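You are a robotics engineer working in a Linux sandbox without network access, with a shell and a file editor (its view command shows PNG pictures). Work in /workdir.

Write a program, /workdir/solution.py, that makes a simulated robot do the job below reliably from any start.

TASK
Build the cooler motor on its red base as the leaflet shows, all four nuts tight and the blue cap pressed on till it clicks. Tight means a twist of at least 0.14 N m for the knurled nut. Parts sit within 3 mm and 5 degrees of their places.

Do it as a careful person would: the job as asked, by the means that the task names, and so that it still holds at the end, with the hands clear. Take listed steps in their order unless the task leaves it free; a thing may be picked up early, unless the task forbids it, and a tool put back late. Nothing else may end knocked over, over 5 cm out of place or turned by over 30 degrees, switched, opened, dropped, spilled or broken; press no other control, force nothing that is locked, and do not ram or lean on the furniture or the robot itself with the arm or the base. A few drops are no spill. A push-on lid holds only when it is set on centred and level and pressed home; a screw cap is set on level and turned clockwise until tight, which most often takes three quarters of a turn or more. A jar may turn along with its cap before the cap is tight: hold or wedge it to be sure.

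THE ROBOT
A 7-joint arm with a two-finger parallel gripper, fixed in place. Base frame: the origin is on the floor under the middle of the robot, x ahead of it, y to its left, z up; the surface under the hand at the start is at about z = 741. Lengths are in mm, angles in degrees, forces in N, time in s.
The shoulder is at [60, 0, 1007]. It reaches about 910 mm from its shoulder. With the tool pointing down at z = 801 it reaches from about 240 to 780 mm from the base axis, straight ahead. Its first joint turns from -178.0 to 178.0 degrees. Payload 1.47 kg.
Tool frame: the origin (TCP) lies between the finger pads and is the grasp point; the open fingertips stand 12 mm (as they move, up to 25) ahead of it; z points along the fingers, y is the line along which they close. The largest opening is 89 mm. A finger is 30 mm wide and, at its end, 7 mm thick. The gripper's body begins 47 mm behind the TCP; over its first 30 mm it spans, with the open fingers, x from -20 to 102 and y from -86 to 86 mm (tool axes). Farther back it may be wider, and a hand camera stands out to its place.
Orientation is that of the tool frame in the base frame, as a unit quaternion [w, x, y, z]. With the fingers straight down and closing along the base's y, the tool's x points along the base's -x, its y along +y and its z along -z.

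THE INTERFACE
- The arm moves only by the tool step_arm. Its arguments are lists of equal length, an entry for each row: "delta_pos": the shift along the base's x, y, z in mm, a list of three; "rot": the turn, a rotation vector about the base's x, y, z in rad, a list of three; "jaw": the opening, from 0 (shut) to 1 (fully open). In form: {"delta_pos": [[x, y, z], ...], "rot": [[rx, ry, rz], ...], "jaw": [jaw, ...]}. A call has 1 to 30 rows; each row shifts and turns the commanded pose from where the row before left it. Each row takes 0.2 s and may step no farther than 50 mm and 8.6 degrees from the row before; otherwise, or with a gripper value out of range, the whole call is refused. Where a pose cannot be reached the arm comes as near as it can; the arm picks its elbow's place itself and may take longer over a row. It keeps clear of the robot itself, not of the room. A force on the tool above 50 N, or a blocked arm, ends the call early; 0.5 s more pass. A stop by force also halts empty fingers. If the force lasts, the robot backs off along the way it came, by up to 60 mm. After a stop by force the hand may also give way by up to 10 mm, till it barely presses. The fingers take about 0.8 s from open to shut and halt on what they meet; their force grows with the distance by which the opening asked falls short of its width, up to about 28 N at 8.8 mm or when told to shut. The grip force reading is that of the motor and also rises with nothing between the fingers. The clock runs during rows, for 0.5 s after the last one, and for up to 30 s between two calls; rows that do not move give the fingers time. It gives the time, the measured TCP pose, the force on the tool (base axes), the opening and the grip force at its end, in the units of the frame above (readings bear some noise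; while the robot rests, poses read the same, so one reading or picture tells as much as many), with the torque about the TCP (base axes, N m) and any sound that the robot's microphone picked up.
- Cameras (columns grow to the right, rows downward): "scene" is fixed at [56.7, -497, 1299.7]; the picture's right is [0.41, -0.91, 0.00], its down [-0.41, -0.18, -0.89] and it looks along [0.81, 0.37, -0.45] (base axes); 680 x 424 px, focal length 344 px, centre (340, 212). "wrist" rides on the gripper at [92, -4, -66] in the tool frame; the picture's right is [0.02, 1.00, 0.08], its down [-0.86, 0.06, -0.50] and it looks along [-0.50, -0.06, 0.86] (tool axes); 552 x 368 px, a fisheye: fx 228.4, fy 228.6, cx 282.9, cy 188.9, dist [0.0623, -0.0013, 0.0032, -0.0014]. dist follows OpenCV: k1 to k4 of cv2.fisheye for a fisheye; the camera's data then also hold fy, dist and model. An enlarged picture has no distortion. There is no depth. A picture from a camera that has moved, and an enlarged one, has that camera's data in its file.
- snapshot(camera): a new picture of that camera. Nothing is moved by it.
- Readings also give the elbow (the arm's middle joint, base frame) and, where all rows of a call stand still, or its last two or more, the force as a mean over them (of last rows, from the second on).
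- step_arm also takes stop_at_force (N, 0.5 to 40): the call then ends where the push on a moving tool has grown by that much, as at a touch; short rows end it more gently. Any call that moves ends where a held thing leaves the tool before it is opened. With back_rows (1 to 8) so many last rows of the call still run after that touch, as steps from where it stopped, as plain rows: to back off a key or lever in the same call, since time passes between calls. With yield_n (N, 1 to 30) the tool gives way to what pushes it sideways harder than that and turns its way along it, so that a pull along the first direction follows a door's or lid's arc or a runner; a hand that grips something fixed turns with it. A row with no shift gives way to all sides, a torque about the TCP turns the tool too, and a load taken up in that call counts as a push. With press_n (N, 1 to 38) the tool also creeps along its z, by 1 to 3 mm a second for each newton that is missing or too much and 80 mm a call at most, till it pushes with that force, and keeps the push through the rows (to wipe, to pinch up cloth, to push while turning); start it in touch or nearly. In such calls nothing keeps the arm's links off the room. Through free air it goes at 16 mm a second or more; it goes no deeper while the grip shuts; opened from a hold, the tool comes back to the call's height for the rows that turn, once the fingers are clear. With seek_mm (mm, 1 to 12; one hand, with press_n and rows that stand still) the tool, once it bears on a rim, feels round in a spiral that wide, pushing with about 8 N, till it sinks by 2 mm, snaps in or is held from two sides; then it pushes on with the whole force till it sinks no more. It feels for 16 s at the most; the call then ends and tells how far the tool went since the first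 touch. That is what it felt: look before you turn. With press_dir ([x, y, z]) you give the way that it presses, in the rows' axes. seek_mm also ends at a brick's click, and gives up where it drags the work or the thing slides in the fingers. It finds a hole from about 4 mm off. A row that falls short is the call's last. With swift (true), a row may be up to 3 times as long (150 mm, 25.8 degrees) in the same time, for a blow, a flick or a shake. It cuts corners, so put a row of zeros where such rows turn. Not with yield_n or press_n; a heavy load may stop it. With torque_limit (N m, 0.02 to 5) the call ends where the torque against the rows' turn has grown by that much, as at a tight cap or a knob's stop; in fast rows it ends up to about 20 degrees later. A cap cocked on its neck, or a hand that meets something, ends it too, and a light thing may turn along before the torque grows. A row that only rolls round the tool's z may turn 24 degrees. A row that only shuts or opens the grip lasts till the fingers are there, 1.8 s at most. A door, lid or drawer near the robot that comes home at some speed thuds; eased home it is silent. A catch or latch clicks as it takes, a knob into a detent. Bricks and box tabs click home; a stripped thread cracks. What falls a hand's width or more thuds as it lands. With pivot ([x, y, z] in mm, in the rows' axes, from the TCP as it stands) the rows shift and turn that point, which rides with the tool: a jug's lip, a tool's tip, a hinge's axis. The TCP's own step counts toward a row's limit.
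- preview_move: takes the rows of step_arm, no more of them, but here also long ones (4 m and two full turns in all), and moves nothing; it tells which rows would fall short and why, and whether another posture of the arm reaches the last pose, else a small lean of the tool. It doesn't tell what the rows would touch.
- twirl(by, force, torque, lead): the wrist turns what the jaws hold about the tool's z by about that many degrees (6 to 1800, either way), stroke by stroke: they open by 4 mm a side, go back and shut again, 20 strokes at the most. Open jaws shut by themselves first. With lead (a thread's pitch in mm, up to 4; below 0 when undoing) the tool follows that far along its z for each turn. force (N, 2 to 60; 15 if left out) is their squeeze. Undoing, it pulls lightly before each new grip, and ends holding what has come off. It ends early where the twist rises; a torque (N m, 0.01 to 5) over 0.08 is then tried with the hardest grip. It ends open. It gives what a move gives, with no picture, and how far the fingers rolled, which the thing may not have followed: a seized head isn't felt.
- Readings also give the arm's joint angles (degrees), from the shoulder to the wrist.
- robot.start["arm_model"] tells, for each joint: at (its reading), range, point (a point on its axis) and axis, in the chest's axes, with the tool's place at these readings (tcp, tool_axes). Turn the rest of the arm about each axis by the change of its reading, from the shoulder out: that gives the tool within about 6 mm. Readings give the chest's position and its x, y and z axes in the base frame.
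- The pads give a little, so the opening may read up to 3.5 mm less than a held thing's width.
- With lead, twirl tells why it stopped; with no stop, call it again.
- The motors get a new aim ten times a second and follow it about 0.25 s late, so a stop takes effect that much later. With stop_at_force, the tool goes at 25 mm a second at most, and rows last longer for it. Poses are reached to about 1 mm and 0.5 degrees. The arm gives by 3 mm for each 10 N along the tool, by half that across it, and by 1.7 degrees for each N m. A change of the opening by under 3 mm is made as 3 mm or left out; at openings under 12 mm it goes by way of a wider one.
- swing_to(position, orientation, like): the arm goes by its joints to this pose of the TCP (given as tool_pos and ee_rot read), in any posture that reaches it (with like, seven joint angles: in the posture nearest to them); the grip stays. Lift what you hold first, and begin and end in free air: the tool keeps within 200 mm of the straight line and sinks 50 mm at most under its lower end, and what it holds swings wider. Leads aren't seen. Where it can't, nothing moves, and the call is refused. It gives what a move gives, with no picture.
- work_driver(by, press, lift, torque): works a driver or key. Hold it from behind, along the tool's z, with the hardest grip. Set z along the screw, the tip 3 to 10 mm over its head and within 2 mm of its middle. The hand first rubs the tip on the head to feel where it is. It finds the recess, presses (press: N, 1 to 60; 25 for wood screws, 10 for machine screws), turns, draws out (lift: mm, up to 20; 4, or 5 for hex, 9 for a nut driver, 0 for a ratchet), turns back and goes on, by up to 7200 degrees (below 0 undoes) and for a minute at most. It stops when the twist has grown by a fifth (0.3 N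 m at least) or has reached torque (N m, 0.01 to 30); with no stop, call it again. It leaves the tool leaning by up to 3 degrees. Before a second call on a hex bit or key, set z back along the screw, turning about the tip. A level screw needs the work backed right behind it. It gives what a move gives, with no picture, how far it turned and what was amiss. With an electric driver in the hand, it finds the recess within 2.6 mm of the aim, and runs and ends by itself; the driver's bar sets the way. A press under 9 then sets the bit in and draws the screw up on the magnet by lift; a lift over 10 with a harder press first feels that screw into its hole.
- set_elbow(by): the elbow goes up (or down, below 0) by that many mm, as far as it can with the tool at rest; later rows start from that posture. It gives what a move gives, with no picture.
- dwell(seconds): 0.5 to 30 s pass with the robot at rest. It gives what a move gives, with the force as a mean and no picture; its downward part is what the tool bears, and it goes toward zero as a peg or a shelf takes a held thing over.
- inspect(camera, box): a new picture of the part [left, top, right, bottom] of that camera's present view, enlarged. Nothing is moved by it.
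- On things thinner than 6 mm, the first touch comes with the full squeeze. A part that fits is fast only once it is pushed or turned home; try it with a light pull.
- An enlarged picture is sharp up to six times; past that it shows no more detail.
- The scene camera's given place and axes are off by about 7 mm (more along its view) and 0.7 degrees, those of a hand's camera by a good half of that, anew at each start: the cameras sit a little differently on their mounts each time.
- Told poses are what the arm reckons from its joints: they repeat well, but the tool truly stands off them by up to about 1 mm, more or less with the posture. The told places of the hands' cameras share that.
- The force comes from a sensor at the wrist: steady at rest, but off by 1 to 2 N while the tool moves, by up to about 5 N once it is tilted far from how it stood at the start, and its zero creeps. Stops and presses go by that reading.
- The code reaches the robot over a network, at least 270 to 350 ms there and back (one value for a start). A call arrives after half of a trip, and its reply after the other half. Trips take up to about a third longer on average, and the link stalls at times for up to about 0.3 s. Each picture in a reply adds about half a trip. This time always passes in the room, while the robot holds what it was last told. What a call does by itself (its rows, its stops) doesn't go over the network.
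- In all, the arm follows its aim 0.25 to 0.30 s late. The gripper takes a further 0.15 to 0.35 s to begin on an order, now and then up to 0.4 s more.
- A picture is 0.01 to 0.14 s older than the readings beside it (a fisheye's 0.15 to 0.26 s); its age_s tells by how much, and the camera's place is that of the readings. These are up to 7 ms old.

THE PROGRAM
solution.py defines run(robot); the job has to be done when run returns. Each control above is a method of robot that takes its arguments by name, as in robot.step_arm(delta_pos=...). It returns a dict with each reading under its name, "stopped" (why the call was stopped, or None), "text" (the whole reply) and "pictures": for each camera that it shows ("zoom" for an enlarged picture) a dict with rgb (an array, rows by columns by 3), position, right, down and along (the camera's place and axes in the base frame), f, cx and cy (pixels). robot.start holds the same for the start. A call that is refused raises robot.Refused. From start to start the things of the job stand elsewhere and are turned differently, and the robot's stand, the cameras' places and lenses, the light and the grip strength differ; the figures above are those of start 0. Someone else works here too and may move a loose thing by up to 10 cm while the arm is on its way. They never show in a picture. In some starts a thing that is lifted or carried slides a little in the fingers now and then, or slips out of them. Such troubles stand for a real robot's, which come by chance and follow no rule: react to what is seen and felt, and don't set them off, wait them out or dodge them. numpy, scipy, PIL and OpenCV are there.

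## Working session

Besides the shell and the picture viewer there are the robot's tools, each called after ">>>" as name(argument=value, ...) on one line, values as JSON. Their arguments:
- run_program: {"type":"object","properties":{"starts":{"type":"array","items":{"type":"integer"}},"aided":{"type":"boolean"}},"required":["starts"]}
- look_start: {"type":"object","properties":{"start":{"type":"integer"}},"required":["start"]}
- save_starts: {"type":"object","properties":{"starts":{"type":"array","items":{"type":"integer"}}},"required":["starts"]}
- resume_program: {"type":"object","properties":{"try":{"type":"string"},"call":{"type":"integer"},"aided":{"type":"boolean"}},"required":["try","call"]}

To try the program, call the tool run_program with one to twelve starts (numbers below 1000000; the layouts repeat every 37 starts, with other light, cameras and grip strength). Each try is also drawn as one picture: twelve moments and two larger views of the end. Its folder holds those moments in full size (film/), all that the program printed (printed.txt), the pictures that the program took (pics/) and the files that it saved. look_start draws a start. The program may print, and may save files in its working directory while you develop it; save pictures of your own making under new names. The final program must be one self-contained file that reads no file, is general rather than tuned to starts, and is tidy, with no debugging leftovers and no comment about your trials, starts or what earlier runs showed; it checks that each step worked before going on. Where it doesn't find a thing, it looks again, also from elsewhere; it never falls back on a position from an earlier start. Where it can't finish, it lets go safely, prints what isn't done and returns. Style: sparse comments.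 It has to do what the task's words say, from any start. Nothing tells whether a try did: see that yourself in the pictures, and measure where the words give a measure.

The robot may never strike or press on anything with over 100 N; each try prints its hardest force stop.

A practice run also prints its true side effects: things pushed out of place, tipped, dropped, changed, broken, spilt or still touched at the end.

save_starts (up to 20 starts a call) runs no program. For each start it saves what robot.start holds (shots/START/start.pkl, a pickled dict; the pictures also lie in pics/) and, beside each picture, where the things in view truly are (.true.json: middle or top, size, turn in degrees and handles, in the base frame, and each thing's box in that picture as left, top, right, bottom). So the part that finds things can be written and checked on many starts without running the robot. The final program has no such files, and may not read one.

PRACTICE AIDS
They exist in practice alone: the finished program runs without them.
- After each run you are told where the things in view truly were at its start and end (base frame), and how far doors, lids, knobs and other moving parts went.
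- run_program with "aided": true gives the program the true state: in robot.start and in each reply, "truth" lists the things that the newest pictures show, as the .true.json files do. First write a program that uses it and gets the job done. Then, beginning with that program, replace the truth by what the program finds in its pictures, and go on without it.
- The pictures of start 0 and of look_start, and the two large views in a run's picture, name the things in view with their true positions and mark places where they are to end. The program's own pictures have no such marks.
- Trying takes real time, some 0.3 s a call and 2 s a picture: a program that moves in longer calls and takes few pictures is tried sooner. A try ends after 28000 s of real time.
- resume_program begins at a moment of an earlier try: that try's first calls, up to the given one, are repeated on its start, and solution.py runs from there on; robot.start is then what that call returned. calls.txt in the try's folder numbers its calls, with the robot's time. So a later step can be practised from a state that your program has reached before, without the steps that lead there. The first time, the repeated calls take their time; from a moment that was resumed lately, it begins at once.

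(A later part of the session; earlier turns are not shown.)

```bash
cd /workdir && wc -l src/*.py dev/*.py && cat src/a_geom.py src/b_fit.py
```

```text
   123 src/a_geom.py
   246 src/b_fit.py
   108 src/c_shapes.py
   205 src/d_arm.py
   142 src/e_find.py
    83 src/f_room.py
   848 src/g_job.py
    21 dev/cal1.py
    39 dev/cal2.py
    31 dev/common.py
    24 dev/det1.py
    32 dev/dims.py
    37 dev/dims2.py
    18 dev/e1.py
    38 dev/e2.py
    23 dev/e3.py
    20 dev/e4.py
    20 dev/e5.py
     8 dev/ed.py
    32 dev/inj.py
    52 dev/lib0.py
    14 dev/mont.py
     8 dev/nn.py
    38 dev/notes.py
    13 dev/pp.py
    19 dev/st.py
     9 dev/t1.py
     8 dev/t2.py
    69 dev/tail.py
     2 dev/x1.py
    19 dev/x2.py
    22 dev/x3.py
     8 dev/x4.py
  2379 total
"""Builds the cooler motor: finds the parts with the wrist camera and fits them in the leaflet's order."""
import contextlib
import copy
from collections import namedtuple
from functools import lru_cache

import cv2
import numpy as np
from scipy import ndimage
from scipy.optimize import least_squares
from scipy.spatial.transform import Rotation

cv2.setNumThreads(1)

UP = np.array([0.0, 0.0, 1.0])


class Trouble(Exception):
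    """A step that did not work."""


class Lost(Trouble):
    """Things are not where they were last seen."""


class Short(Trouble):
    """The arm does not reach a pose from its present posture."""


class Stuck(Trouble):
    """A part is on its guide but does not go home."""


# ---------------------------------------------------------------- geometry

def unit(v):
    return v / (np.linalg.norm(v, axis=-1, keepdims=True) + 1e-12)


def norm(v):
    return float(np.linalg.norm(v))


def wrap(angle, period=360.0):
    return (angle + period / 2) % period - period / 2


def turn(axis, degrees):
    return Rotation.from_rotvec(np.radians(degrees) * np.asarray(axis, float)).as_matrix()


def from_rotvec(w):
    return Rotation.from_rotvec(w).as_matrix()


def rotvec(R):
    return Rotation.from_matrix(R).as_rotvec()


def heading(v):
    return float(np.degrees(np.arctan2(v[1], v[0])))


def along(degrees):
    return np.array([np.cos(np.radians(degrees)), np.sin(np.radians(degrees)), 0.0])


def at_height(p, z):
    return np.array([p[0], p[1], z], float)


def aligning(a, b):
    """The smallest rotation that takes direction a to direction b."""
    w = np.cross(a, b)
    return from_rotvec(unit(w) * np.arctan2(norm(w), a @ b))


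def tool_axes(yaw, lean=0.0):
    """Fingers down with the camera towards yaw; lean swings the fingertips towards the camera's side."""
    return turn(UP, yaw) @ turn([0, 1, 0], -lean) @ np.diag([1.0, -1.0, -1.0])


class Pose:
    """Place, axes and scale of a thing."""

    def __init__(self, p, R=None, s=1.0):
        self.p = np.array(p, float)
        self.R = np.eye(3) if R is None else np.array(R, float)
        self.s = s
        self.score = self.share = 0.0

    def __call__(self, points):
        return self.s * np.asarray(points, float) @ self.R.T + self.p

    def __matmul__(self, other):
        return Pose(self(other.p), self.R @ other.R, self.s * other.s)

    def inverse(self):
        return Pose(-self.R.T @ self.p / self.s, self.R.T, 1 / self.s)

    def shifted(self, d):
        return Pose(self.p + d, self.R, self.s)

    def turned(self, R, about):
        """Turned by R round one of its own points."""
        pivot = self(about)
        return Pose(pivot + R @ (self.p - pivot), R @ self.R, self.s)

    def spun(self, degrees, about=(0, 0, 0), axis=UP):
        return self.turned(turn(axis, degrees), about)

    @property
    def yaw(self):
        return heading(self.R[:, 0])

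    @property
    def tilt(self):
        return float(np.degrees(np.arccos(np.clip(self.R[2, 2], -1, 1))))


def upright(p, yaw=0.0, s=1.0):
    return Pose(p, turn(UP, yaw), s)


# ---------------------------------------------------------------- pictures and edge fitting

def sample(image, uv):
    uv = np.asarray(uv, np.float32)
    return cv2.remap(image, uv[..., 0], uv[..., 1], cv2.INTER_LINEAR, borderMode=cv2.BORDER_CONSTANT)


class View:
    """An enlarged wrist picture, with the pose of the tool and of the camera on it."""

    def __init__(self, picture, tool, mount, width):
        self.rgb = np.asarray(picture["rgb"], np.uint8)
        self.f = picture["f"]
        self.c = np.array([picture["cx"], picture["cy"]]) - 0.5
        self.tool, self.mount, self.width = tool, mount, width

    @property
    def camera(self):
        return self.tool @ self.mount

    def corrected(self, mount, slant):
        view = copy.copy(self)
        view.tool, view.mount = slanted(self.tool, slant), mount
        return view

    def project(self, points):
        q = self.camera.inverse()(points)
        return self.c + self.f * q[..., :2] / np.maximum(q[..., 2:], 1.0)

    def ray(self, uv):
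        q = (np.asarray(uv, float) - self.c) / self.f
        return unit(np.concatenate([q, np.ones_like(q[..., :1])], -1)) @ self.camera.R.T

    def on_plane(self, uv, z):
        d, eye = self.ray(uv), self.camera.p
        return eye + d * (z - eye[2]) / np.minimum(d[..., 2:], -0.05)

    def pixels_per_mm(self, point):
        return self.f / max(self.camera.inverse()(point)[2], 1.0)

    def shows(self, points, margin=3):
        """Which points lie in the picture and not behind the hand."""
        uv = self.project(points)
        seen = np.all((uv > margin) & (uv < np.array(self.rgb.shape[1::-1]) - 1 - margin), axis=-1)
        local = self.tool.inverse()(points)
        for low, high in hand_boxes(self.width):
            seen &= ~behind_box(self.mount.p, local, low, high)
        return seen

    def response(self, uv, normal, sign, blur):
        """The slope across edges at uv (edges by samples): as it is, and as a share of the whole slope."""
        gx, gy, strength = slopes(self, max(1.0, round(blur * 2) / 2))
        g = sample(gx, uv) * normal[:, None, :1] + sample(gy, uv) * normal[:, None, 1:]
        value = np.sqrt((g * g).mean(-1))
        wrong = np.einsum("ijk,ik->ij", g, sign) > 0
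        value = np.where(wrong, -value, value)
        return value, value / np.maximum(sample(strength, uv), 0.1)


@lru_cache(maxsize=3)
def slopes(view, blur):
    soft = cv2.GaussianBlur(view.rgb.astype(np.float32), (0, 0), blur)
    gx = cv2.Scharr(soft, cv2.CV_32F, 1, 0, scale=1 / 32)
    gy = cv2.Scharr(soft, cv2.CV_32F, 0, 1, scale=1 / 32)
    grey = np.full((1, 3), 1 / 3, np.float32)
    floor = (0.5 + 0.012 * cv2.transform(soft, grey)) * float(1.5 / np.hypot(blur, 1.1))
    return gx, gy, np.sqrt(cv2.transform(gx * gx + gy * gy, grey) + floor ** 2)


def behind_box(eye, points, low, high):
    d = points - eye
    d = np.where(np.abs(d) < 1e-9, 1e-9, d)
    a, b = (low - eye) / d, (high - eye) / d
    near, far = np.minimum(a, b).max(-1), np.maximum(a, b).min(-1)
    return (near < far) & (far > 0) & (near < 1)


def behind_cylinder(eye, points, x, y, r, z0, z1):
    d = points - eye
    e = eye[:2] - (x, y)
    a, b = (d[:, :2] ** 2).sum(1) + 1e-9, d[:, :2] @ e
    disc = b * b - a * (e @ e - r * r)
    root = np.sqrt(np.maximum(disc, 0))
    dz = np.where(np.abs(d[:, 2]) < 1e-9, 1e-9, d[:, 2])
    t0, t1 = (z0 - eye[2]) / dz, (z1 - eye[2]) / dz
    near = np.maximum((-b - root) / a, np.minimum(t0, t1))
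    far = np.minimum((-b + root) / a, np.maximum(t0, t1))
    return (disc > 0) & (near < far) & (far > 0) & (near < 1)


def finger_tip(width):
    """How far the fingertips stand ahead of the TCP at this opening."""
    return float(np.sqrt(55.0 ** 2 - (width / 2 - 8.9) ** 2) - 29.5)


def hand_boxes(width):
    """Pads, finger backs and linkage as boxes in the tool frame."""
    h, tip = width / 2, finger_tip(width)
    side = [(15.5, h, h + 7.5, tip - 41, tip), (9, h + 7, h + 15, tip - 41, tip - 6),
            (15.5, h + 2, h + 20, tip - 56, tip - 41), (8, h + 18, h + 33, tip - 66, tip - 50),
            (8, h + 18, min(h + 51, 88), -85, tip - 62)]
    return [(np.array([-x, min(k * y0, k * y1), z0]), np.array([x, max(k * y0, k * y1), z1]))
            for x, y0, y1, z0, z1 in side for k in (1, -1)]


# An edge's sign is the way that the colour changes from its outer to its inner side.
BRIGHT, DARK, ANY = (1, 1, 1), (-1, -1, -1), (0, 0, 0)
RED, NOT_RED, BLUE, YELLOW = (1, -1, 0), (-1, 1, 0), (-1, 0, 1), (1, 1, -2)


def ring(r, z, sign, at=(0, 0), n=40, arc=(0, 360)):
    """Edge samples are rows of point, tangent, outward direction and sign."""
    a = np.radians(arc[0] + (np.arange(n) + 0.5) * (arc[1] - arc[0]) / n)
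    out = np.stack([np.cos(a), np.sin(a), 0 * a], 1)
    return np.hstack([out * r + (*at, z), np.cross(UP, out), out, np.tile(sign, (n, 1))])


def line(p, q, out, sign, n=10):
    p, q = np.array(p, float), np.array(q, float)
    t = (np.arange(n)[:, None] + 0.5) / n
    return np.hstack([p + t * (q - p), np.tile([*unit(q - p), *out, *sign], (n, 1))])


def repeated(count, *edges):
    edges = np.vstack(edges)
    return np.vstack([np.hstack([edges[:, i:i + 3] @ turn(UP, 360 * k / count).T for i in (0, 3, 6)]
                                + [edges[:, 9:]]) for k in range(count)])


class Shape:
    """Edges of a thing, cylinders whose outlines show (walls) and cylinders that hide edges (solids).

    A soft shape is shaded towards its outline instead of ending at a sharp edge.
    """

    def __init__(self, edges, walls=(), solids=(), soft=False):
        self.edges, self.walls, self.solids, self.soft = np.vstack(edges), list(walls), list(solids), soft
        self.middle = np.array([0, 0, np.median(self.edges[:, 2])])

    def seen_in(self, view, pose):
        eye = pose.inverse()(view.camera.p)
        rows = [self.edges]
        for x, y, r, z0, z1, sign in self.walls:
            d = eye[:2] - (x, y)
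            if norm(d) > r + 0.15 * abs(eye[2] - z1):
                for k in (1, -1):
                    out = along(heading(d) + k * np.degrees(np.arccos(r / norm(d))))
                    rows.append(line(out * r + (x, y, z0), out * r + (x, y, z1), out, sign))
        rows = np.vstack(rows)
        for x, y, r, z0, z1 in self.solids:
            rows = rows[~behind_cylinder(eye, rows[:, :3], x, y, r - 0.15, z0 + 0.15, z1 - 0.15)]
        total = max(len(rows), 1)
        rows = rows[view.shows(pose(rows[:, :3] + 0.4 * rows[:, 6:9]))]
        points = pose(rows[:, :3])
        uv = view.project(points)
        tangent = unit(view.project(points + 0.1 * rows[:, 3:6] @ pose.R.T) - uv)
        normal = np.stack([-tangent[:, 1], tangent[:, 0]], 1)
        outward = view.project(points + 0.1 * rows[:, 6:9] @ pose.R.T) - uv
        normal *= np.where((normal * outward).sum(1) < 0, -1, 1)[:, None]
        return points, uv, normal.astype(np.float32), rows[:, 9:].astype(np.float32), len(rows) / total


def search(view, shape, poses, reach):
    """The best of these poses, each also shifted in the picture by up to reach mm, and its score."""
    best = -1.0, poses[0]
    for pose in poses:
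        middle = pose(shape.middle)
        span = reach * view.pixels_per_mm(middle)
        step = max(1.5, span / 20)
        _, uv, normal, sign, share = shape.seen_in(view, pose)
        if len(uv) < 8:
            continue
        grid = np.arange(-int(span / step), int(span / step) + 1) * step
        shifts = np.stack(np.meshgrid(grid, grid), -1).reshape(-1, 2)
        scores = view.response(uv[:, None] + shifts, normal, sign, 0.6 * step)[1].mean(0) * min(1, share / 0.5)
        k = int(scores.argmax())
        if scores[k] > best[0]:
            found = view.on_plane(view.project(middle) + shifts[k], middle[2])
            best = float(scores[k]), pose.shifted(found - middle)
    return best


def edge_offsets(view, uv, normal, sign, reach):
    """For each edge sample, how many pixels along its normal the picture's edge lies, and how clear it is."""
    t = np.linspace(-reach, reach, 2 * int(min(reach * 2, 14)) + 1)
    value, share = view.response(uv[:, None] + t[:, None] * normal[:, None], normal, sign, reach / 6)
    peak = (value[:, 1:-1] >= value[:, :-2]) & (value[:, 1:-1] > value[:, 2:]) & (value[:, 1:-1] > 0)
    merit = np.sqrt(np.abs(value)) * share ** 2 * np.exp(-(t / reach) ** 2)
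    k = (merit[:, 1:-1] * peak).argmax(1) + 1
    i = np.arange(len(uv))
    a, b, c = value[i, k - 1], value[i, k], value[i, k + 1]
    fine = np.clip(0.5 * (a - c) / np.minimum(a - 2 * b + c, -1e-6), -1, 1)
    return t[k] + fine * (t[1] - t[0]), peak[i, k - 1] * np.clip(share[i, k], 0, 1) ** 4


def soft_score(view, shape, pose):
    """How well the picture's slopes agree with the outline on all of its sides."""
    _, uv, normal, sign, _ = shape.seen_in(view, pose)
    if len(uv) < 8:
        return 0.0
    blur = 0.4 * view.pixels_per_mm(pose(shape.middle))
    agree = np.clip(view.response(uv[:, None], normal, sign, blur)[1], 0, 1) ** 3
    return float(agree.mean() - norm(((agree - agree.mean()) * normal).mean(0)))


def fit(views, shape, start, sigma, frame=np.eye(3), reach=1.0):
    """Moves the shape onto the pictures' edges. sigma limits shift (mm), turn (degrees) and scale, in frame's axes.

    The pose that comes back has a score: the share of its visible edges that were found.
    """
    sigma = np.maximum(np.array(sigma, float) * [1, 1, 1, *np.radians([1, 1, 1]), 1], 1e-7)
    pose, total = Pose(start.p, start.R, start.s), np.zeros(7)
    for scale in (1, 1, 0.6, 0.35, 0.2, 0.1, 0):
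        middle = pose(shape.middle)
        rows, errors, weights, limits, shares = [], [], [], [], []
        for view in views:
            points, uv, normal, sign, share = shape.seen_in(view, pose)
            shares.append(share)
            if len(uv) < 8:
                continue
            density = view.pixels_per_mm(middle)
            window = max(2.5, 0.3 * density, reach * scale * density)
            error, weight = edge_offsets(view, uv, normal, sign, window)
            g = np.stack([((view.project(points + 0.1 * e) - uv) * normal).sum(1) * 10 for e in np.eye(3)], 1)
            arm = points - middle
            rows.append(np.hstack([g @ frame, np.cross(arm, g) @ frame, (g * arm).sum(1, keepdims=True)]))
            errors.append(error), weights.append(weight), limits.append(np.full(len(uv), window))
        if not rows:
            return pose
        J, error, weight, window = np.vstack(rows) * sigma, *map(np.concatenate, (errors, weights, limits))
        x = np.zeros(7)
        for soft in (0.6, 0.3, 0.2, 0.2):
            w = weight / (1 + ((error - J @ x) / (soft * window)) ** 2) ** 2
            x = np.linalg.solve(J.T @ (J * w[:, None]) + np.eye(7), J.T @ (w * error) - total)
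        left = (error - J @ x) / window
        total += x
        x *= sigma
        R, s = from_rotvec(frame @ x[3:6]) @ pose.R, pose.s * (1 + x[6])
        pose = Pose(middle + frame @ x[:3] - s * R @ shape.middle, R, s)
        pose.score = float(np.mean(np.sqrt(weight) * np.exp(-(left / 0.55) ** 2)))
        pose.share = float(np.mean(shares))
    if shape.soft:
        pose.score = soft_score(views[0], shape, pose)
    return pose
```

```bash
cd /workdir && cat src/c_shapes.py src/d_arm.py
```

```text
# ---------------------------------------------------------------- the parts, in mm at scale 1

PITCH = 32.0
STUD_TOP = 103.8
SEAT_TOP = 26.1
CORNERS = [(PITCH, PITCH), (-PITCH, PITCH), (-PITCH, -PITCH), (PITCH, -PITCH)]
DIAGONAL, ACROSS = along(45), along(135)

PLATE_EDGES = repeated(4, line((59.7, -44, 12.3), (59.7, 44, 12.3), (1, 0, 0), RED, 16),
                       ring(15.2, 12.3, RED, (44.5, 44.5), 4, (0, 90)))
STUD_TIPS = repeated(4, ring(1.9, STUD_TOP, ANY, CORNERS[0], 16))

SHAPES = {
    "plate": Shape([PLATE_EDGES, ring(16.6, 26.1, DARK, n=30), ring(19.85, 25.6, BRIGHT, n=30)]),
    "base": Shape([PLATE_EDGES, STUD_TIPS, ring(16.6, 26.1, DARK), ring(19.85, 25.6, BRIGHT)]),
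    "stud": Shape([ring(1.9, 0, ANY), ring(2.9, -1.0, ANY)], [(0, 0, 2.9, -14, -2, ANY)], [(0, 0, 1.9, -9, 0)]),
    "shaft": Shape([ring(4.3, 0, ANY), ring(5.82, -1.5, ANY)], solids=[(0, 0, 4.3, -9, 0)]),
    "stand": Shape([ring(33.3, 17.9, RED, n=60), ring(8.6, 17.9, DARK, n=16)]),
    "board": Shape([repeated(2, line((45.7, -85, 9.5), (45.7, 85, 9.5), (1, 0, 0), RED, 30),
                             line((-45, 85.3, 9.5), (45, 85.3, 9.5), (0, 1, 0), RED, 20))]),
    "bearing": Shape([ring(13.0, 9.6, DARK, n=60), ring(8.66, 9.6, BRIGHT), ring(6.0, 8.3, DARK, n=24),
                      ring(15.5, 8.6, BRIGHT, n=24)]),
    "spacer": Shape([ring(3.25, 25.8, DARK), ring(6.15, 26.1, BRIGHT)], [(0, 0, 6.25, 1, 25, ANY)]),
    "stator": Shape([repeated(4, ring(3.55, 29.0, DARK, CORNERS[0], 20)),
                     repeated(4, line((40.2, -31, 29.0), (40.2, 31, 29.0), (1, 0, 0), ANY, 14)),
                     repeated(4, ring(8.7, 29.0, ANY, (31.5, 31.5), 4, (0, 90)))],
                    solids=[(0, 0, 36.5, 29, 38)]),
    "rotor": Shape([ring(4.3, 128.2, ANY, n=24), ring(5.82, 126.7, ANY, n=24), ring(20.2, 40.9, BRIGHT, n=48),
                    ring(22.4, 37, ANY, n=32)],
                   [(0, 0, 5.85, 42, 125, ANY), (0, 0, 22.4, 19, 35, ANY)], [(0, 0, 5.85, 40, 126), (0, 0, 21, 37, 40.5)]),
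    "bracket": Shape([repeated(4, ring(3.5, 4.8, NOT_RED, CORNERS[0], 16)),
                      repeated(4, ring(8.4, 5.5, RED, CORNERS[0], 14, (-60, 150))),
                      repeated(4, *[line(22 * DIAGONAL + k * 6.95 * ACROSS + 5.5 * UP,
                                         38 * DIAGONAL + k * 6.95 * ACROSS + 5.5 * UP, k * ACROSS, RED, 5) for k in (1, -1)]),
                      ring(16.85, 13.5, DARK), ring(20.05, 13.1, RED)], solids=[(0, 0, 20.2, 5, 13)]),
    "nut": Shape([ring(8.8, 11.85, BRIGHT, n=50), ring(3.25, 11.0, DARK, n=24)]),
    "sleeve": Shape([ring(6.1, 16.55, DARK), ring(6.87, 17.3, DARK, n=20), ring(9.2, 16.8, ANY), ring(9.2, 0.2, DARK)],
                    [(0, 0, 9.2, 1, 16, DARK)], [(0, 0, 9.2, 0, 16)]),
    "fan": Shape([ring(6.0, 20.1, DARK), ring(49.9, 2.5, BRIGHT, n=64), ring(14.3, 20.7, BRIGHT),
                  repeated(8, *[line((20, k * 1.05, 10.5), (48, k * 1.05, 10.5), (0, k, 0), BRIGHT, 4) for k in (1, -1)])]),
    "cap": Shape([ring(9.1, 15.6, BRIGHT), ring(10.7, 11.5, ANY), ring(10.6, 0.4, BLUE)],
                 [(0, 0, 10.7, 1, 11, BLUE)], [(0, 0, 10.6, 0, 11.5), (0, 0, 9.1, 0, 15.6)]),
}

# width: where it is gripped; grip: the fingertips' height on it; period: its symmetry, 0 if it is round.
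Part = namedtuple("Part", "count radius height width grip period")
PARTS = {
    "board": Part(1, 97, 20, 0, 0, 180),
    "stand": Part(1, 33.5, 18, 0, 0, 0),
    "fan": Part(1, 50, 20.8, 29, 12.5, 45),
    "stator": Part(1, 54, 41, 80.4, 11, 90),
    "bracket": Part(1, 54, 13.6, 40.4, 7, 90),
    "rotor": Part(1, 22.5, 128.2, 11.7, 93, 0),
    "bearing": Part(2, 15.3, 9.75, 30.5, 4, 0),
    "nut": Part(4, 10, 11.85, 19.3, 4.5, 0),
    "cap": Part(1, 10.7, 18, 21.4, 3, 0),
    "spacer": Part(8, 6.3, 26.6, 12.3, 15, 0),
    "sleeve": Part(1, 9.2, 17.3, 18.4, 6, 0),
}
BOARD_TOP = 9.6
PLATE_TOP = 12.7


def roller(r, z0, z1, sign):
    """The outline of a cylinder that is seen from the side."""
    ends = [ring(r, z, sign, n=20) for z in (z0, z1)]
    ends[0][:, 6:9], ends[1][:, 6:9] = -UP, UP
    middle = (z0 + z1) / 2
    return Shape(ends, [(0, 0, r, z0, middle, sign), (0, 0, r, middle, z1, sign)], [(0, 0, r, z0, z1)], soft=True)


# Parts that can lie on their side: tilt and height of the axis, and where along it the lowest finger corner goes.
Lying = namedtuple("Lying", "shape tilt height corner")
LYING = {
    "rotor": Lying(Shape([ring(22.4, 19.3, ANY), ring(21.2, 40.3, ANY), ring(21.2, 16, ANY, n=20),
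                          ring(5.82, 127, ANY, n=14), ring(5.82, 1.2, ANY, n=10)],
                         [(0, 0, 3.3, 46, 84, BRIGHT), (0, 0, 3.3, 84, 126, BRIGHT), (0, 0, 22.4, 19, 37, ANY)],
                         [(0, 0, 22.4, 19.3, 37), (0, 0, 21.2, 16, 40.3), (0, 0, 5.82, 126, 127), (0, 0, 5.82, 1.2, 16)], soft=True),
                   100.3, 28.4, 68),
    "spacer": Lying(roller(5.6, 0.3, 26.3, BRIGHT), 90, 6.25, 18.5),
    "sleeve": Lying(roller(9.2, 0.4, 16.9, DARK), 90, 9.2, 16),
    "nut": Lying(roller(9.2, 0.3, 11.6, YELLOW), 90, 9.6, 11),
    "cap": Lying(roller(10.2, 0.3, 15.8, BLUE), 90, 10.7, 11.5),
}


def shape_of(kind, pose):
    return LYING[kind].shape if pose.tilt > 45 else SHAPES[kind]


# The leaflet's steps, with heights of each part's underside above that of the base: where it meets its guide (mouth),
# where it is surely on it (caught), how far it is led by the fingers (release) and where it ends (home).
Step = namedtuple("Step", "kind guide mouth caught release home")
SHAFT_TOP = 148.3
STEPS = {
    "lower bearing": Step("bearing", "seat", SEAT_TOP, 25.3, 23.0, 18.3),
    "lower spacer": Step("spacer", "stud", STUD_TOP, 98.0, 19.0, PLATE_TOP),
    "stator": Step("stator", "seat", 92.4, 86.0, 27.9, 27.9),
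    "rotor": Step("rotor", "seat", 52.0, 24.0, 20.1, 20.1),
    "upper spacer": Step("spacer", "stud", STUD_TOP, 98.0, 56.9, 56.9),
    "bracket": Step("bracket", "shaft", SHAFT_TOP, 98.0, 83.4, 83.4),
    "upper bearing": Step("bearing", "shaft", SHAFT_TOP, 146.7, 142.0, 89.3),
    "nut": Step("nut", "stud", STUD_TOP, 98.5, 95.5, 89.2),
    "sleeve": Step("sleeve", "shaft", SHAFT_TOP, 145.0, 99.2, 99.2),
    "fan": Step("fan", "shaft", SHAFT_TOP, 145.0, 116.2, 116.2),
    "cap": Step("cap", "shaft", SHAFT_TOP, 147.0, 141.0, 136.8),
}

# ---------------------------------------------------------------- the arm

SHOULDER = np.array([60.0, 0.0, 1007.0])
FULL_OPEN = 88.7
GIVE = 0.7  # mm that the arm yields for each newton from below


def azimuth(p):
    return heading(p - SHOULDER)


def stretch(p, R):
    """How far the wrist is from the shoulder at this tool pose; the straight arm measures 649 mm."""
    d = p - 247 * R[:, 2] - SHOULDER
    axial = d @ R[:, 2]
    return float(np.hypot(axial, norm(d - axial * R[:, 2]) - 76))


def lean_and_yaw(pose):
    lean = aligning(-UP, pose.R[:, 2])
    outward = azimuth(pose.p)
    return rotvec(lean), outward + wrap(heading(lean.T @ pose.R[:, 0]) - outward)


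def within_reach(pose):
    while stretch(pose.p, pose.R) > 639:
        pose = pose.shifted(-2 * along(azimuth(pose.p)))
    return pose


def path(start, goal, step, ease=True):
    """Poses along a straight line; the yaw never passes the wrist's end stop."""
    (lean0, yaw0), (lean1, yaw1) = lean_and_yaw(start), lean_and_yaw(goal)
    rows = max(norm(goal.p - start.p) / step, np.hypot(yaw1 - yaw0, np.degrees(norm(lean1 - lean0))) / 7, 0.01)
    speeds = np.ones(int(np.ceil(rows)))
    if ease and rows * step > 8:
        speeds = np.r_[0.3, 0.7, np.ones(int(np.ceil(max(rows - 2, 0)))), 0.65, 0.3, 0.05]
    return [Pose(start.p + t * (goal.p - start.p),
                 from_rotvec(lean0 + t * (lean1 - lean0)) @ tool_axes(yaw0 + t * (yaw1 - yaw0)))
            for t in np.cumsum(speeds) / speeds.sum()]


def roll(start, yaw, p, rate=23.0):
    """Poses that turn the upright tool round its own axis to this yaw, while it goes to p."""
    by = yaw - lean_and_yaw(start)[1]
    return [Pose(start.p + t * (p - start.p), start.R @ turn(UP, -t * by))
            for t in np.linspace(0, 1, int(abs(by) / rate) + 2)[1:]]


def slanted(pose, slant):
    """The true pose of a tool that leans by slant (degrees, round its outward and sideways axes) more than it reads."""
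    return Pose(pose.p, from_rotvec(turn(UP, azimuth(pose.p)) @ np.radians([*slant, 0])) @ pose.R)


def camera_pose(picture):
    axes = np.array([picture["right"], picture["down"], picture["along"]]).T
    return Pose(picture["position"], Rotation.from_matrix(axes).as_matrix())


class Arm:
    def __init__(self, robot):
        self.robot, self.slant, self.sounds = robot, (0, 0), ""
        self.read(robot.start)
        self.aim, self.samples, self.zero = self.tool, 1, self.force
        self.jaw = min(1.0, self.width / FULL_OPEN)
        self.lens = robot.snapshot(camera="wrist")["pictures"]["wrist"]
        self.told_mount = self.mount = self.tool.inverse() @ camera_pose(self.lens)

    def call(self, control, **arguments):
        try:
            return getattr(self.robot, control)(**arguments)
        except self.robot.Refused as refusal:
            raise Trouble(f"{control} was refused: {refusal}") from None

    def read(self, reply):
        w, x, y, z = reply["ee_rot"]
        self.tool = slanted(Pose(reply["tool_pos"], Rotation.from_quat([x, y, z, w]).as_matrix()), self.slant)
        self.width = reply["grip_width"]
        self.force = np.array(reply["wrist_force"], float)
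        self.twist = reply["torque"][2]
        self.sounds += str(reply.get("heard") or "")
        self.reply = reply
        return reply

    def lost_aim(self):
        self.aim, self.samples = self.tool, 0

    def rows(self, poses, touching=False, **options):
        """Runs through the poses; the aim is kept in step with where the arm lands on average."""
        for i in range(0, len(poses), 30):
            chain = [self.aim] + poses[i:i + 30]
            reply = self.read(self.call(
                "step_arm",
                delta_pos=[(b.p - a.p).round(5).tolist() for a, b in zip(chain, chain[1:])],
                rot=[rotvec(b.R @ a.R.T).round(7).tolist() for a, b in zip(chain, chain[1:])],
                jaw=[self.jaw] * (len(chain) - 1), **options))
            self.aim = chain[-1]
            if reply["stopped"] and "stop_at_force" in options:
                nearest = min(chain, key=lambda pose: norm(pose.p - self.tool.p))
                self.aim, self.samples = Pose(at_height(nearest.p, self.tool.p[2]), nearest.R), min(self.samples, 1)
                break
            if reply["stopped"] or norm(self.tool.p - self.aim.p) > 20 + norm(self.force):
                self.lost_aim()
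                break
            if not options and not touching and norm(chain[-1].p - chain[0].p) > 10:
                self.samples = min(self.samples + 1, 6)
                self.aim = Pose(self.aim.p + (self.tool.p - self.aim.p) / self.samples,
                                from_rotvec(rotvec(self.tool.R @ self.aim.R.T) / self.samples) @ self.aim.R)
        return reply["stopped"]

    def follow(self, *goals, step=45, through=()):
        """Straight moves through free air, from one pose to the next; through are rows that come before them."""
        poses, carrying = [self.aim, *through], self.jaw == 0 and self.width > 2.5
        for goal in goals:
            poses += path(poses[-1], goal, min(step, 28) if carrying else step)
        stopped = self.rows(poses[1:] + poses[-1:])
        for _ in range(3):
            if not stopped and 1.5 < norm(self.tool.p - goal.p) < 25:
                self.lost_aim()
                stopped = self.rows(path(self.aim, goal, step) + [goal])
        if stopped and "left the tool" in stopped:
            log("SLIP", carrying, self.tool.p, goal.p)
            if carrying:
                raise Lost("the part slipped out of the fingers")
            self.follow(*goals, step=step)
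        elif stopped:
            raise Trouble(f"the arm was {stopped}")
        elif norm(self.tool.p - goal.p) > 5 or norm(rotvec(self.tool.R @ goal.R.T)) > 0.06:
            self.lost_aim()
            raise Short("the arm does not reach its goal")
        self.zero = self.force

    def go(self, p, R=None, step=45):
        self.follow(Pose(p, self.aim.R if R is None else R), step=step)

    def lift(self, by, step=20):
        self.follow(within_reach(self.aim.shifted(by * UP)), step=step)

    def feel(self, p, force, step=3.0):
        """A slow move that ends at a touch; tells whether it did."""
        return bool(self.rows(path(self.aim, Pose(p, self.aim.R), step, ease=False), stop_at_force=force))

    def push(self, force, floor, home=None):
        """Bears down until the tool is at floor or pushes this hard, then eases off; gives the height reached.

        Under load the arm also yields outwards, so the aim is led inwards to keep the side force near zero.
        With home, the tool steers for that point once it is in touch, and stops early when it stalls there.
        """
        reach = self.aim.p - SHOULDER
        lead, stuck = along(heading(reach)) * (reach[2] - 50) / norm(reach[:2]), 0.7
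        for _ in range(40):
            load, height = self.force - self.zero, self.tool.p[2]
            if load[2] > force - 1 or height < floor + 0.3:
                break
            aside = 0.3 * load
            if home is not None and load[2] > 4:
                if load[2] > 25 and stuck > 0.95 and height < home[2] + 0.8:
                    break
                aside += 0.8 * (1 if load[2] < 13 else 1 - stuck) * (home - self.tool.p)
            step = float(np.clip(GIVE * (force - load[2]), 1.2, 6 if load[2] > 8 else 4))
            if self.rows([self.aim.shifted(at_height(aside, 0) + step * (stuck * lead - UP))] * 2):
                break
            stuck = float(np.clip(1 - (height - self.tool.p[2]) / step, 0.2, 1))
            log("   push", self.force - self.zero, self.tool.p, self.aim.p - self.tool.p)
        reached = self.tool.p
        self.rows(path(self.aim, Pose(reached, self.aim.R), 10, ease=False), touching=True)
        return reached[2]

    def grip(self, width):
        self.jaw = float(np.clip(width / FULL_OPEN, 0, 1))
        self.rows([self.aim])
        return self.width

    def weigh(self):
        self.read(self.call("dwell", seconds=0.5))
        return self.force

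    def unwind(self, p, R):
        """Goes by the joints into the plain posture, with the elbow up."""
        outward = azimuth(p)
        x, y, z, w = Rotation.from_matrix(R).as_quat().tolist()
        like = [outward, 20, 0, 90, 0, 70, outward - lean_and_yaw(Pose(p, R))[1]]
        self.read(self.call("swing_to", position=np.asarray(p, float).tolist(), orientation=[w, x, y, z], like=like))
        self.aim, self.samples = slanted(Pose(p, R), self.slant), 3
        if self.reply["stopped"] or norm(self.tool.p - p) > 3:
            self.lost_aim()

    def look(self, point, radius):
        """An enlarged picture of a ball round the point."""
        lens = self.lens
        centre = (self.tool @ self.mount).inverse()(point)
        side = aligning(UP, unit(centre))
        q = centre + radius * np.array([along(a) for a in range(0, 360, 30)]) @ side.T
        theta = np.arctan2(np.hypot(q[:, 0], q[:, 1]), q[:, 2])
        bent = theta * (1 + sum(k * theta ** (2 * i + 2) for i, k in enumerate(lens["dist"])))
        uv = unit(q[:, :2]) * bent[:, None] * (lens["f"], lens["fy"]) + (lens["cx"], lens["cy"])
        size = np.array(lens["rgb"].shape[1::-1])
        low = np.clip(uv.min(0), 0, size - 24)
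        high = np.clip(uv.max(0), low + 24, size)
        reply = self.call("inspect", camera="wrist", box=[int(round(v)) for v in (*low, *high)])
        picture = reply["pictures"]["zoom"]
        tool = slanted(camera_pose(picture) @ self.told_mount.inverse(), self.slant)
        return View(picture, tool, self.mount, self.width)
```

```bash
cd /workdir && cat src/e_find.py
```

```text
# ---------------------------------------------------------------- finding things

def top_view(view, z, step):
    """The picture as seen from straight above at height z, the place of each of its pixels, and which are seen."""
    corners = view.on_plane(np.array([[0, 0], [0, 1], [1, 0], [1, 1]]) * view.rgb.shape[1::-1], z)
    low, high = corners.min(0), corners.max(0)
    x, y = np.meshgrid(np.arange(low[0], high[0], step), np.arange(low[1], high[1], step))
    points = np.stack([x, y, np.full_like(x, z)], -1)
    shrink = step * view.pixels_per_mm(corners.mean(0))
    image = sample(cv2.GaussianBlur(view.rgb.astype(np.float32), (0, 0), max(0.8 * shrink, 0.8)), view.project(points))
    seen = cv2.resize(view.shows(points[::4, ::4]).astype(np.float32), x.shape[::-1]) > 0.99
    return image, points, ndimage.binary_erosion(seen, iterations=2)


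def scan(view, shape, poses, step, count):
    """Likely places of the shape anywhere in the picture, as (score, pose); poses give its height and turns."""
    level = poses[0](shape.middle)[2]
    image, points, seen = top_view(view, level, step)
    slope = np.stack([cv2.Scharr(image, cv2.CV_32F, 1 - k, k, scale=1 / 32) for k in (0, 1)]) * seen[..., None]
    floor = 1.0 + 0.025 * image.mean(2)
    fields = {}
    for sign in {tuple(row) for row in shape.edges[:, 9:]} | {wall[5] for wall in shape.walls}:
        gx, gy = slope @ unit(np.array(sign if any(sign) else BRIGHT, np.float32))
        size = np.sqrt(gx * gx + gy * gy + floor ** 2)
        gx, gy = gx / size, gy / size
        fields[sign] = (-gx, -gy) if any(sign) else (gx * gx - gy * gy, 2 * gx * gy)
    centre = view.on_plane(np.array(view.rgb.shape[1::-1]) / 2, level)
    best, which = np.zeros(seen.shape, np.float32), np.zeros(seen.shape, int)
    for k, pose in enumerate(poses):
        _, uv, normal, signs, _ = shape.seen_in(view, pose.shifted(centre - pose(shape.middle)))
        if len(uv) < 8:
            continue
        flat = view.on_plane(uv, level)
        tx, ty = unit(view.on_plane(uv + normal[:, ::-1] * (1, -1), level) - flat)[:, :2].T
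        nx, ny = ty, -tx
        cells = np.round((flat - centre)[:, :2] / step).astype(int)
        half = np.abs(cells).max()
        score = np.zeros_like(best)
        for sign, pair in fields.items():
            mine = (signs == sign).all(1)
            for field, weight in zip(pair, (nx, ny) if any(sign) else (nx * nx - ny * ny, 2 * nx * ny)):
                kernel = np.zeros((2 * half + 1,) * 2, np.float32)
                np.add.at(kernel, (cells[mine, 1] + half, cells[mine, 0] + half), weight[mine] / len(uv))
                score += cv2.filter2D(field, -1, kernel, borderType=cv2.BORDER_CONSTANT)
        which[score > best] = k
        best = np.maximum(best, score)
    peaks = np.argwhere((best == ndimage.maximum_filter(best, 13)) & (best > 0.2))
    found = []
    for i, j in sorted(peaks, key=lambda ij: -best[tuple(ij)])[:count]:
        pose = poses[which[i, j]]
        found.append((float(best[i, j]), pose.shifted(points[i, j] - pose(shape.middle))))
    return found


def calibrate(views, told, base, table=None):
    """The camera's true mount, the tool's slant and the base's pose, from pictures of the base from several sides."""
    marks = np.array([(k * x, k * y, z) for x, y in CORNERS for k, z in ((1.7, 12.3), (1, STUD_TOP))])

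    def unpack(x):
        return told @ Pose(x[:3], from_rotvec(np.radians(x[3:6]))), x[6:8], upright(x[8:11], x[11], x[12] / 100)

    def misfit(x, seen):
        mount, slant, pose = unpack(x)
        rest = [x[:3] / 4, x[3:8] / 0.4, [0 if table is None else (x[10] - table) / 0.05]]
        for view, points, rays in seen:
            q = view.corrected(mount, slant).camera.inverse()(pose(points))
            rest.append(np.cross(q, rays).ravel() / 0.2)
        return np.concatenate(rest)

    x = np.r_[np.zeros(8), base.p, base.yaw, 100 * base.s]
    for name, points, reach in (("plate", marks[::2], 20), ("base", marks, 3), ("base", marks, 1)):
        mount, slant, base = unpack(x)
        sizes = (0.94, 0.96, 0.98, 1, 1.02, 1.04, 1.06) if name == "plate" else (1,)
        seen = []
        for raw in views:
            view = raw.corrected(mount, slant)
            _, pose = search(view, SHAPES[name], [Pose(base.p, base.R, base.s * k) for k in sizes], reach)
            pose = fit([view], SHAPES[name], pose, [3, 3, 3, 0.5, 0.5, 2, 0], reach=min(reach, 2.5))
            if pose.score > 0.45:
                seen.append((raw, points, unit(view.camera.inverse()(pose(points)))))
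        if len(seen) < 5:
            raise Trouble("the base does not show well enough to calibrate the camera")
        result = least_squares(misfit, x, args=(seen,), loss="soft_l1")
        x = result.x
    log("calibrated", x, 0.2 * float(np.sqrt(np.mean(result.fun[9:] ** 2))))
    if np.sqrt(np.mean(result.fun[9:] ** 2)) > 2:
        raise Trouble("the pictures of the base do not agree")
    return unpack(x)


def colour(view, points):
    points = points[view.shows(points)]
    if not len(points):
        return np.ones(3)
    return np.median(sample(view.rgb, view.project(points)[None])[0], axis=0) + 4


def colour_fits(view, kind, pose):
    """Whether the thing's colour suits its kind."""
    probes = {"plate": (56, 12), "bracket": (18.5, 13.5), "nut": (6.5, 11.8), "cap": (6, 16), "sleeve": (6, 16)}
    if pose.tilt > 45:
        probes = {name: (3, PARTS[name].height / 2) for name in LYING}
    if kind not in probes:
        return True
    r, g, b = colour(view, pose(ring(*probes[kind], ANY)[:, :3]))
    if kind == "nut":
        return g > max(1.1 * b, 0.68 * r) and r > 0.95 * g or b > 215
    if kind == "cap":
        return b > 1.35 * r and b > 1.15 * g
    if kind == "sleeve":
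        return g < 0.9 * colour(view, pose.p + ring(24, 0, ANY)[:, :3])[1] and g < np.median(view.rgb[::8, ::8, 1]) + 4
    return (r > 1.3 * g) == (kind in ("plate", "bracket"))


def find_leaflet(views, z):
    """The two ends of the leaflet's foot: the longest straight step from table to paper."""
    step = 2.0
    x, y = np.meshgrid(np.arange(600, 1100, step), np.arange(-520, 520, step), indexing="ij")
    points = np.stack([x, y, np.full_like(x, z)], -1)
    light, nearest = np.full(x.shape, np.nan, np.float32), np.full(x.shape, np.inf)
    for view in views:
        distance = np.linalg.norm(points - view.camera.p, axis=-1)
        better = view.shows(points) & (distance < nearest)
        light[better] = np.log(sample(view.rgb, view.project(points)).min(-1) + 10.0)[better]
        nearest[better] = distance[better]
    light = ndimage.median_filter(light, 3)
    longest, ends = 250 / step, None
    u, v = np.meshgrid(np.arange(-160, 160, step), np.arange(-480, 480, step), indexing="ij")
    for yaw in np.arange(-45, 45, 1.0):
        grid = np.array([830, 0, z]) + u[..., None] * along(yaw) + v[..., None] * along(yaw + 90)
        image = ndimage.map_coordinates(light, [(grid[..., 0] - 600) / step, (grid[..., 1] + 520) / step],
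                                        order=0, cval=np.nan)
        rises = np.minimum(image[7:-2], image[9:]) - np.maximum(image[3:-6], image[:-9]) > 0.25
        rises = ndimage.binary_closing(rises, np.ones((1, 8)))
        runs, count = ndimage.label(rises, [[0, 0, 0], [1, 1, 1], [0, 0, 0]])
        for rows, columns in ndimage.find_objects(runs):
            if columns.stop - columns.start > longest:
                longest = columns.stop - columns.start
                ends = grid[rows.start + 5, [columns.start, columns.stop - 1]]
    return ends
```

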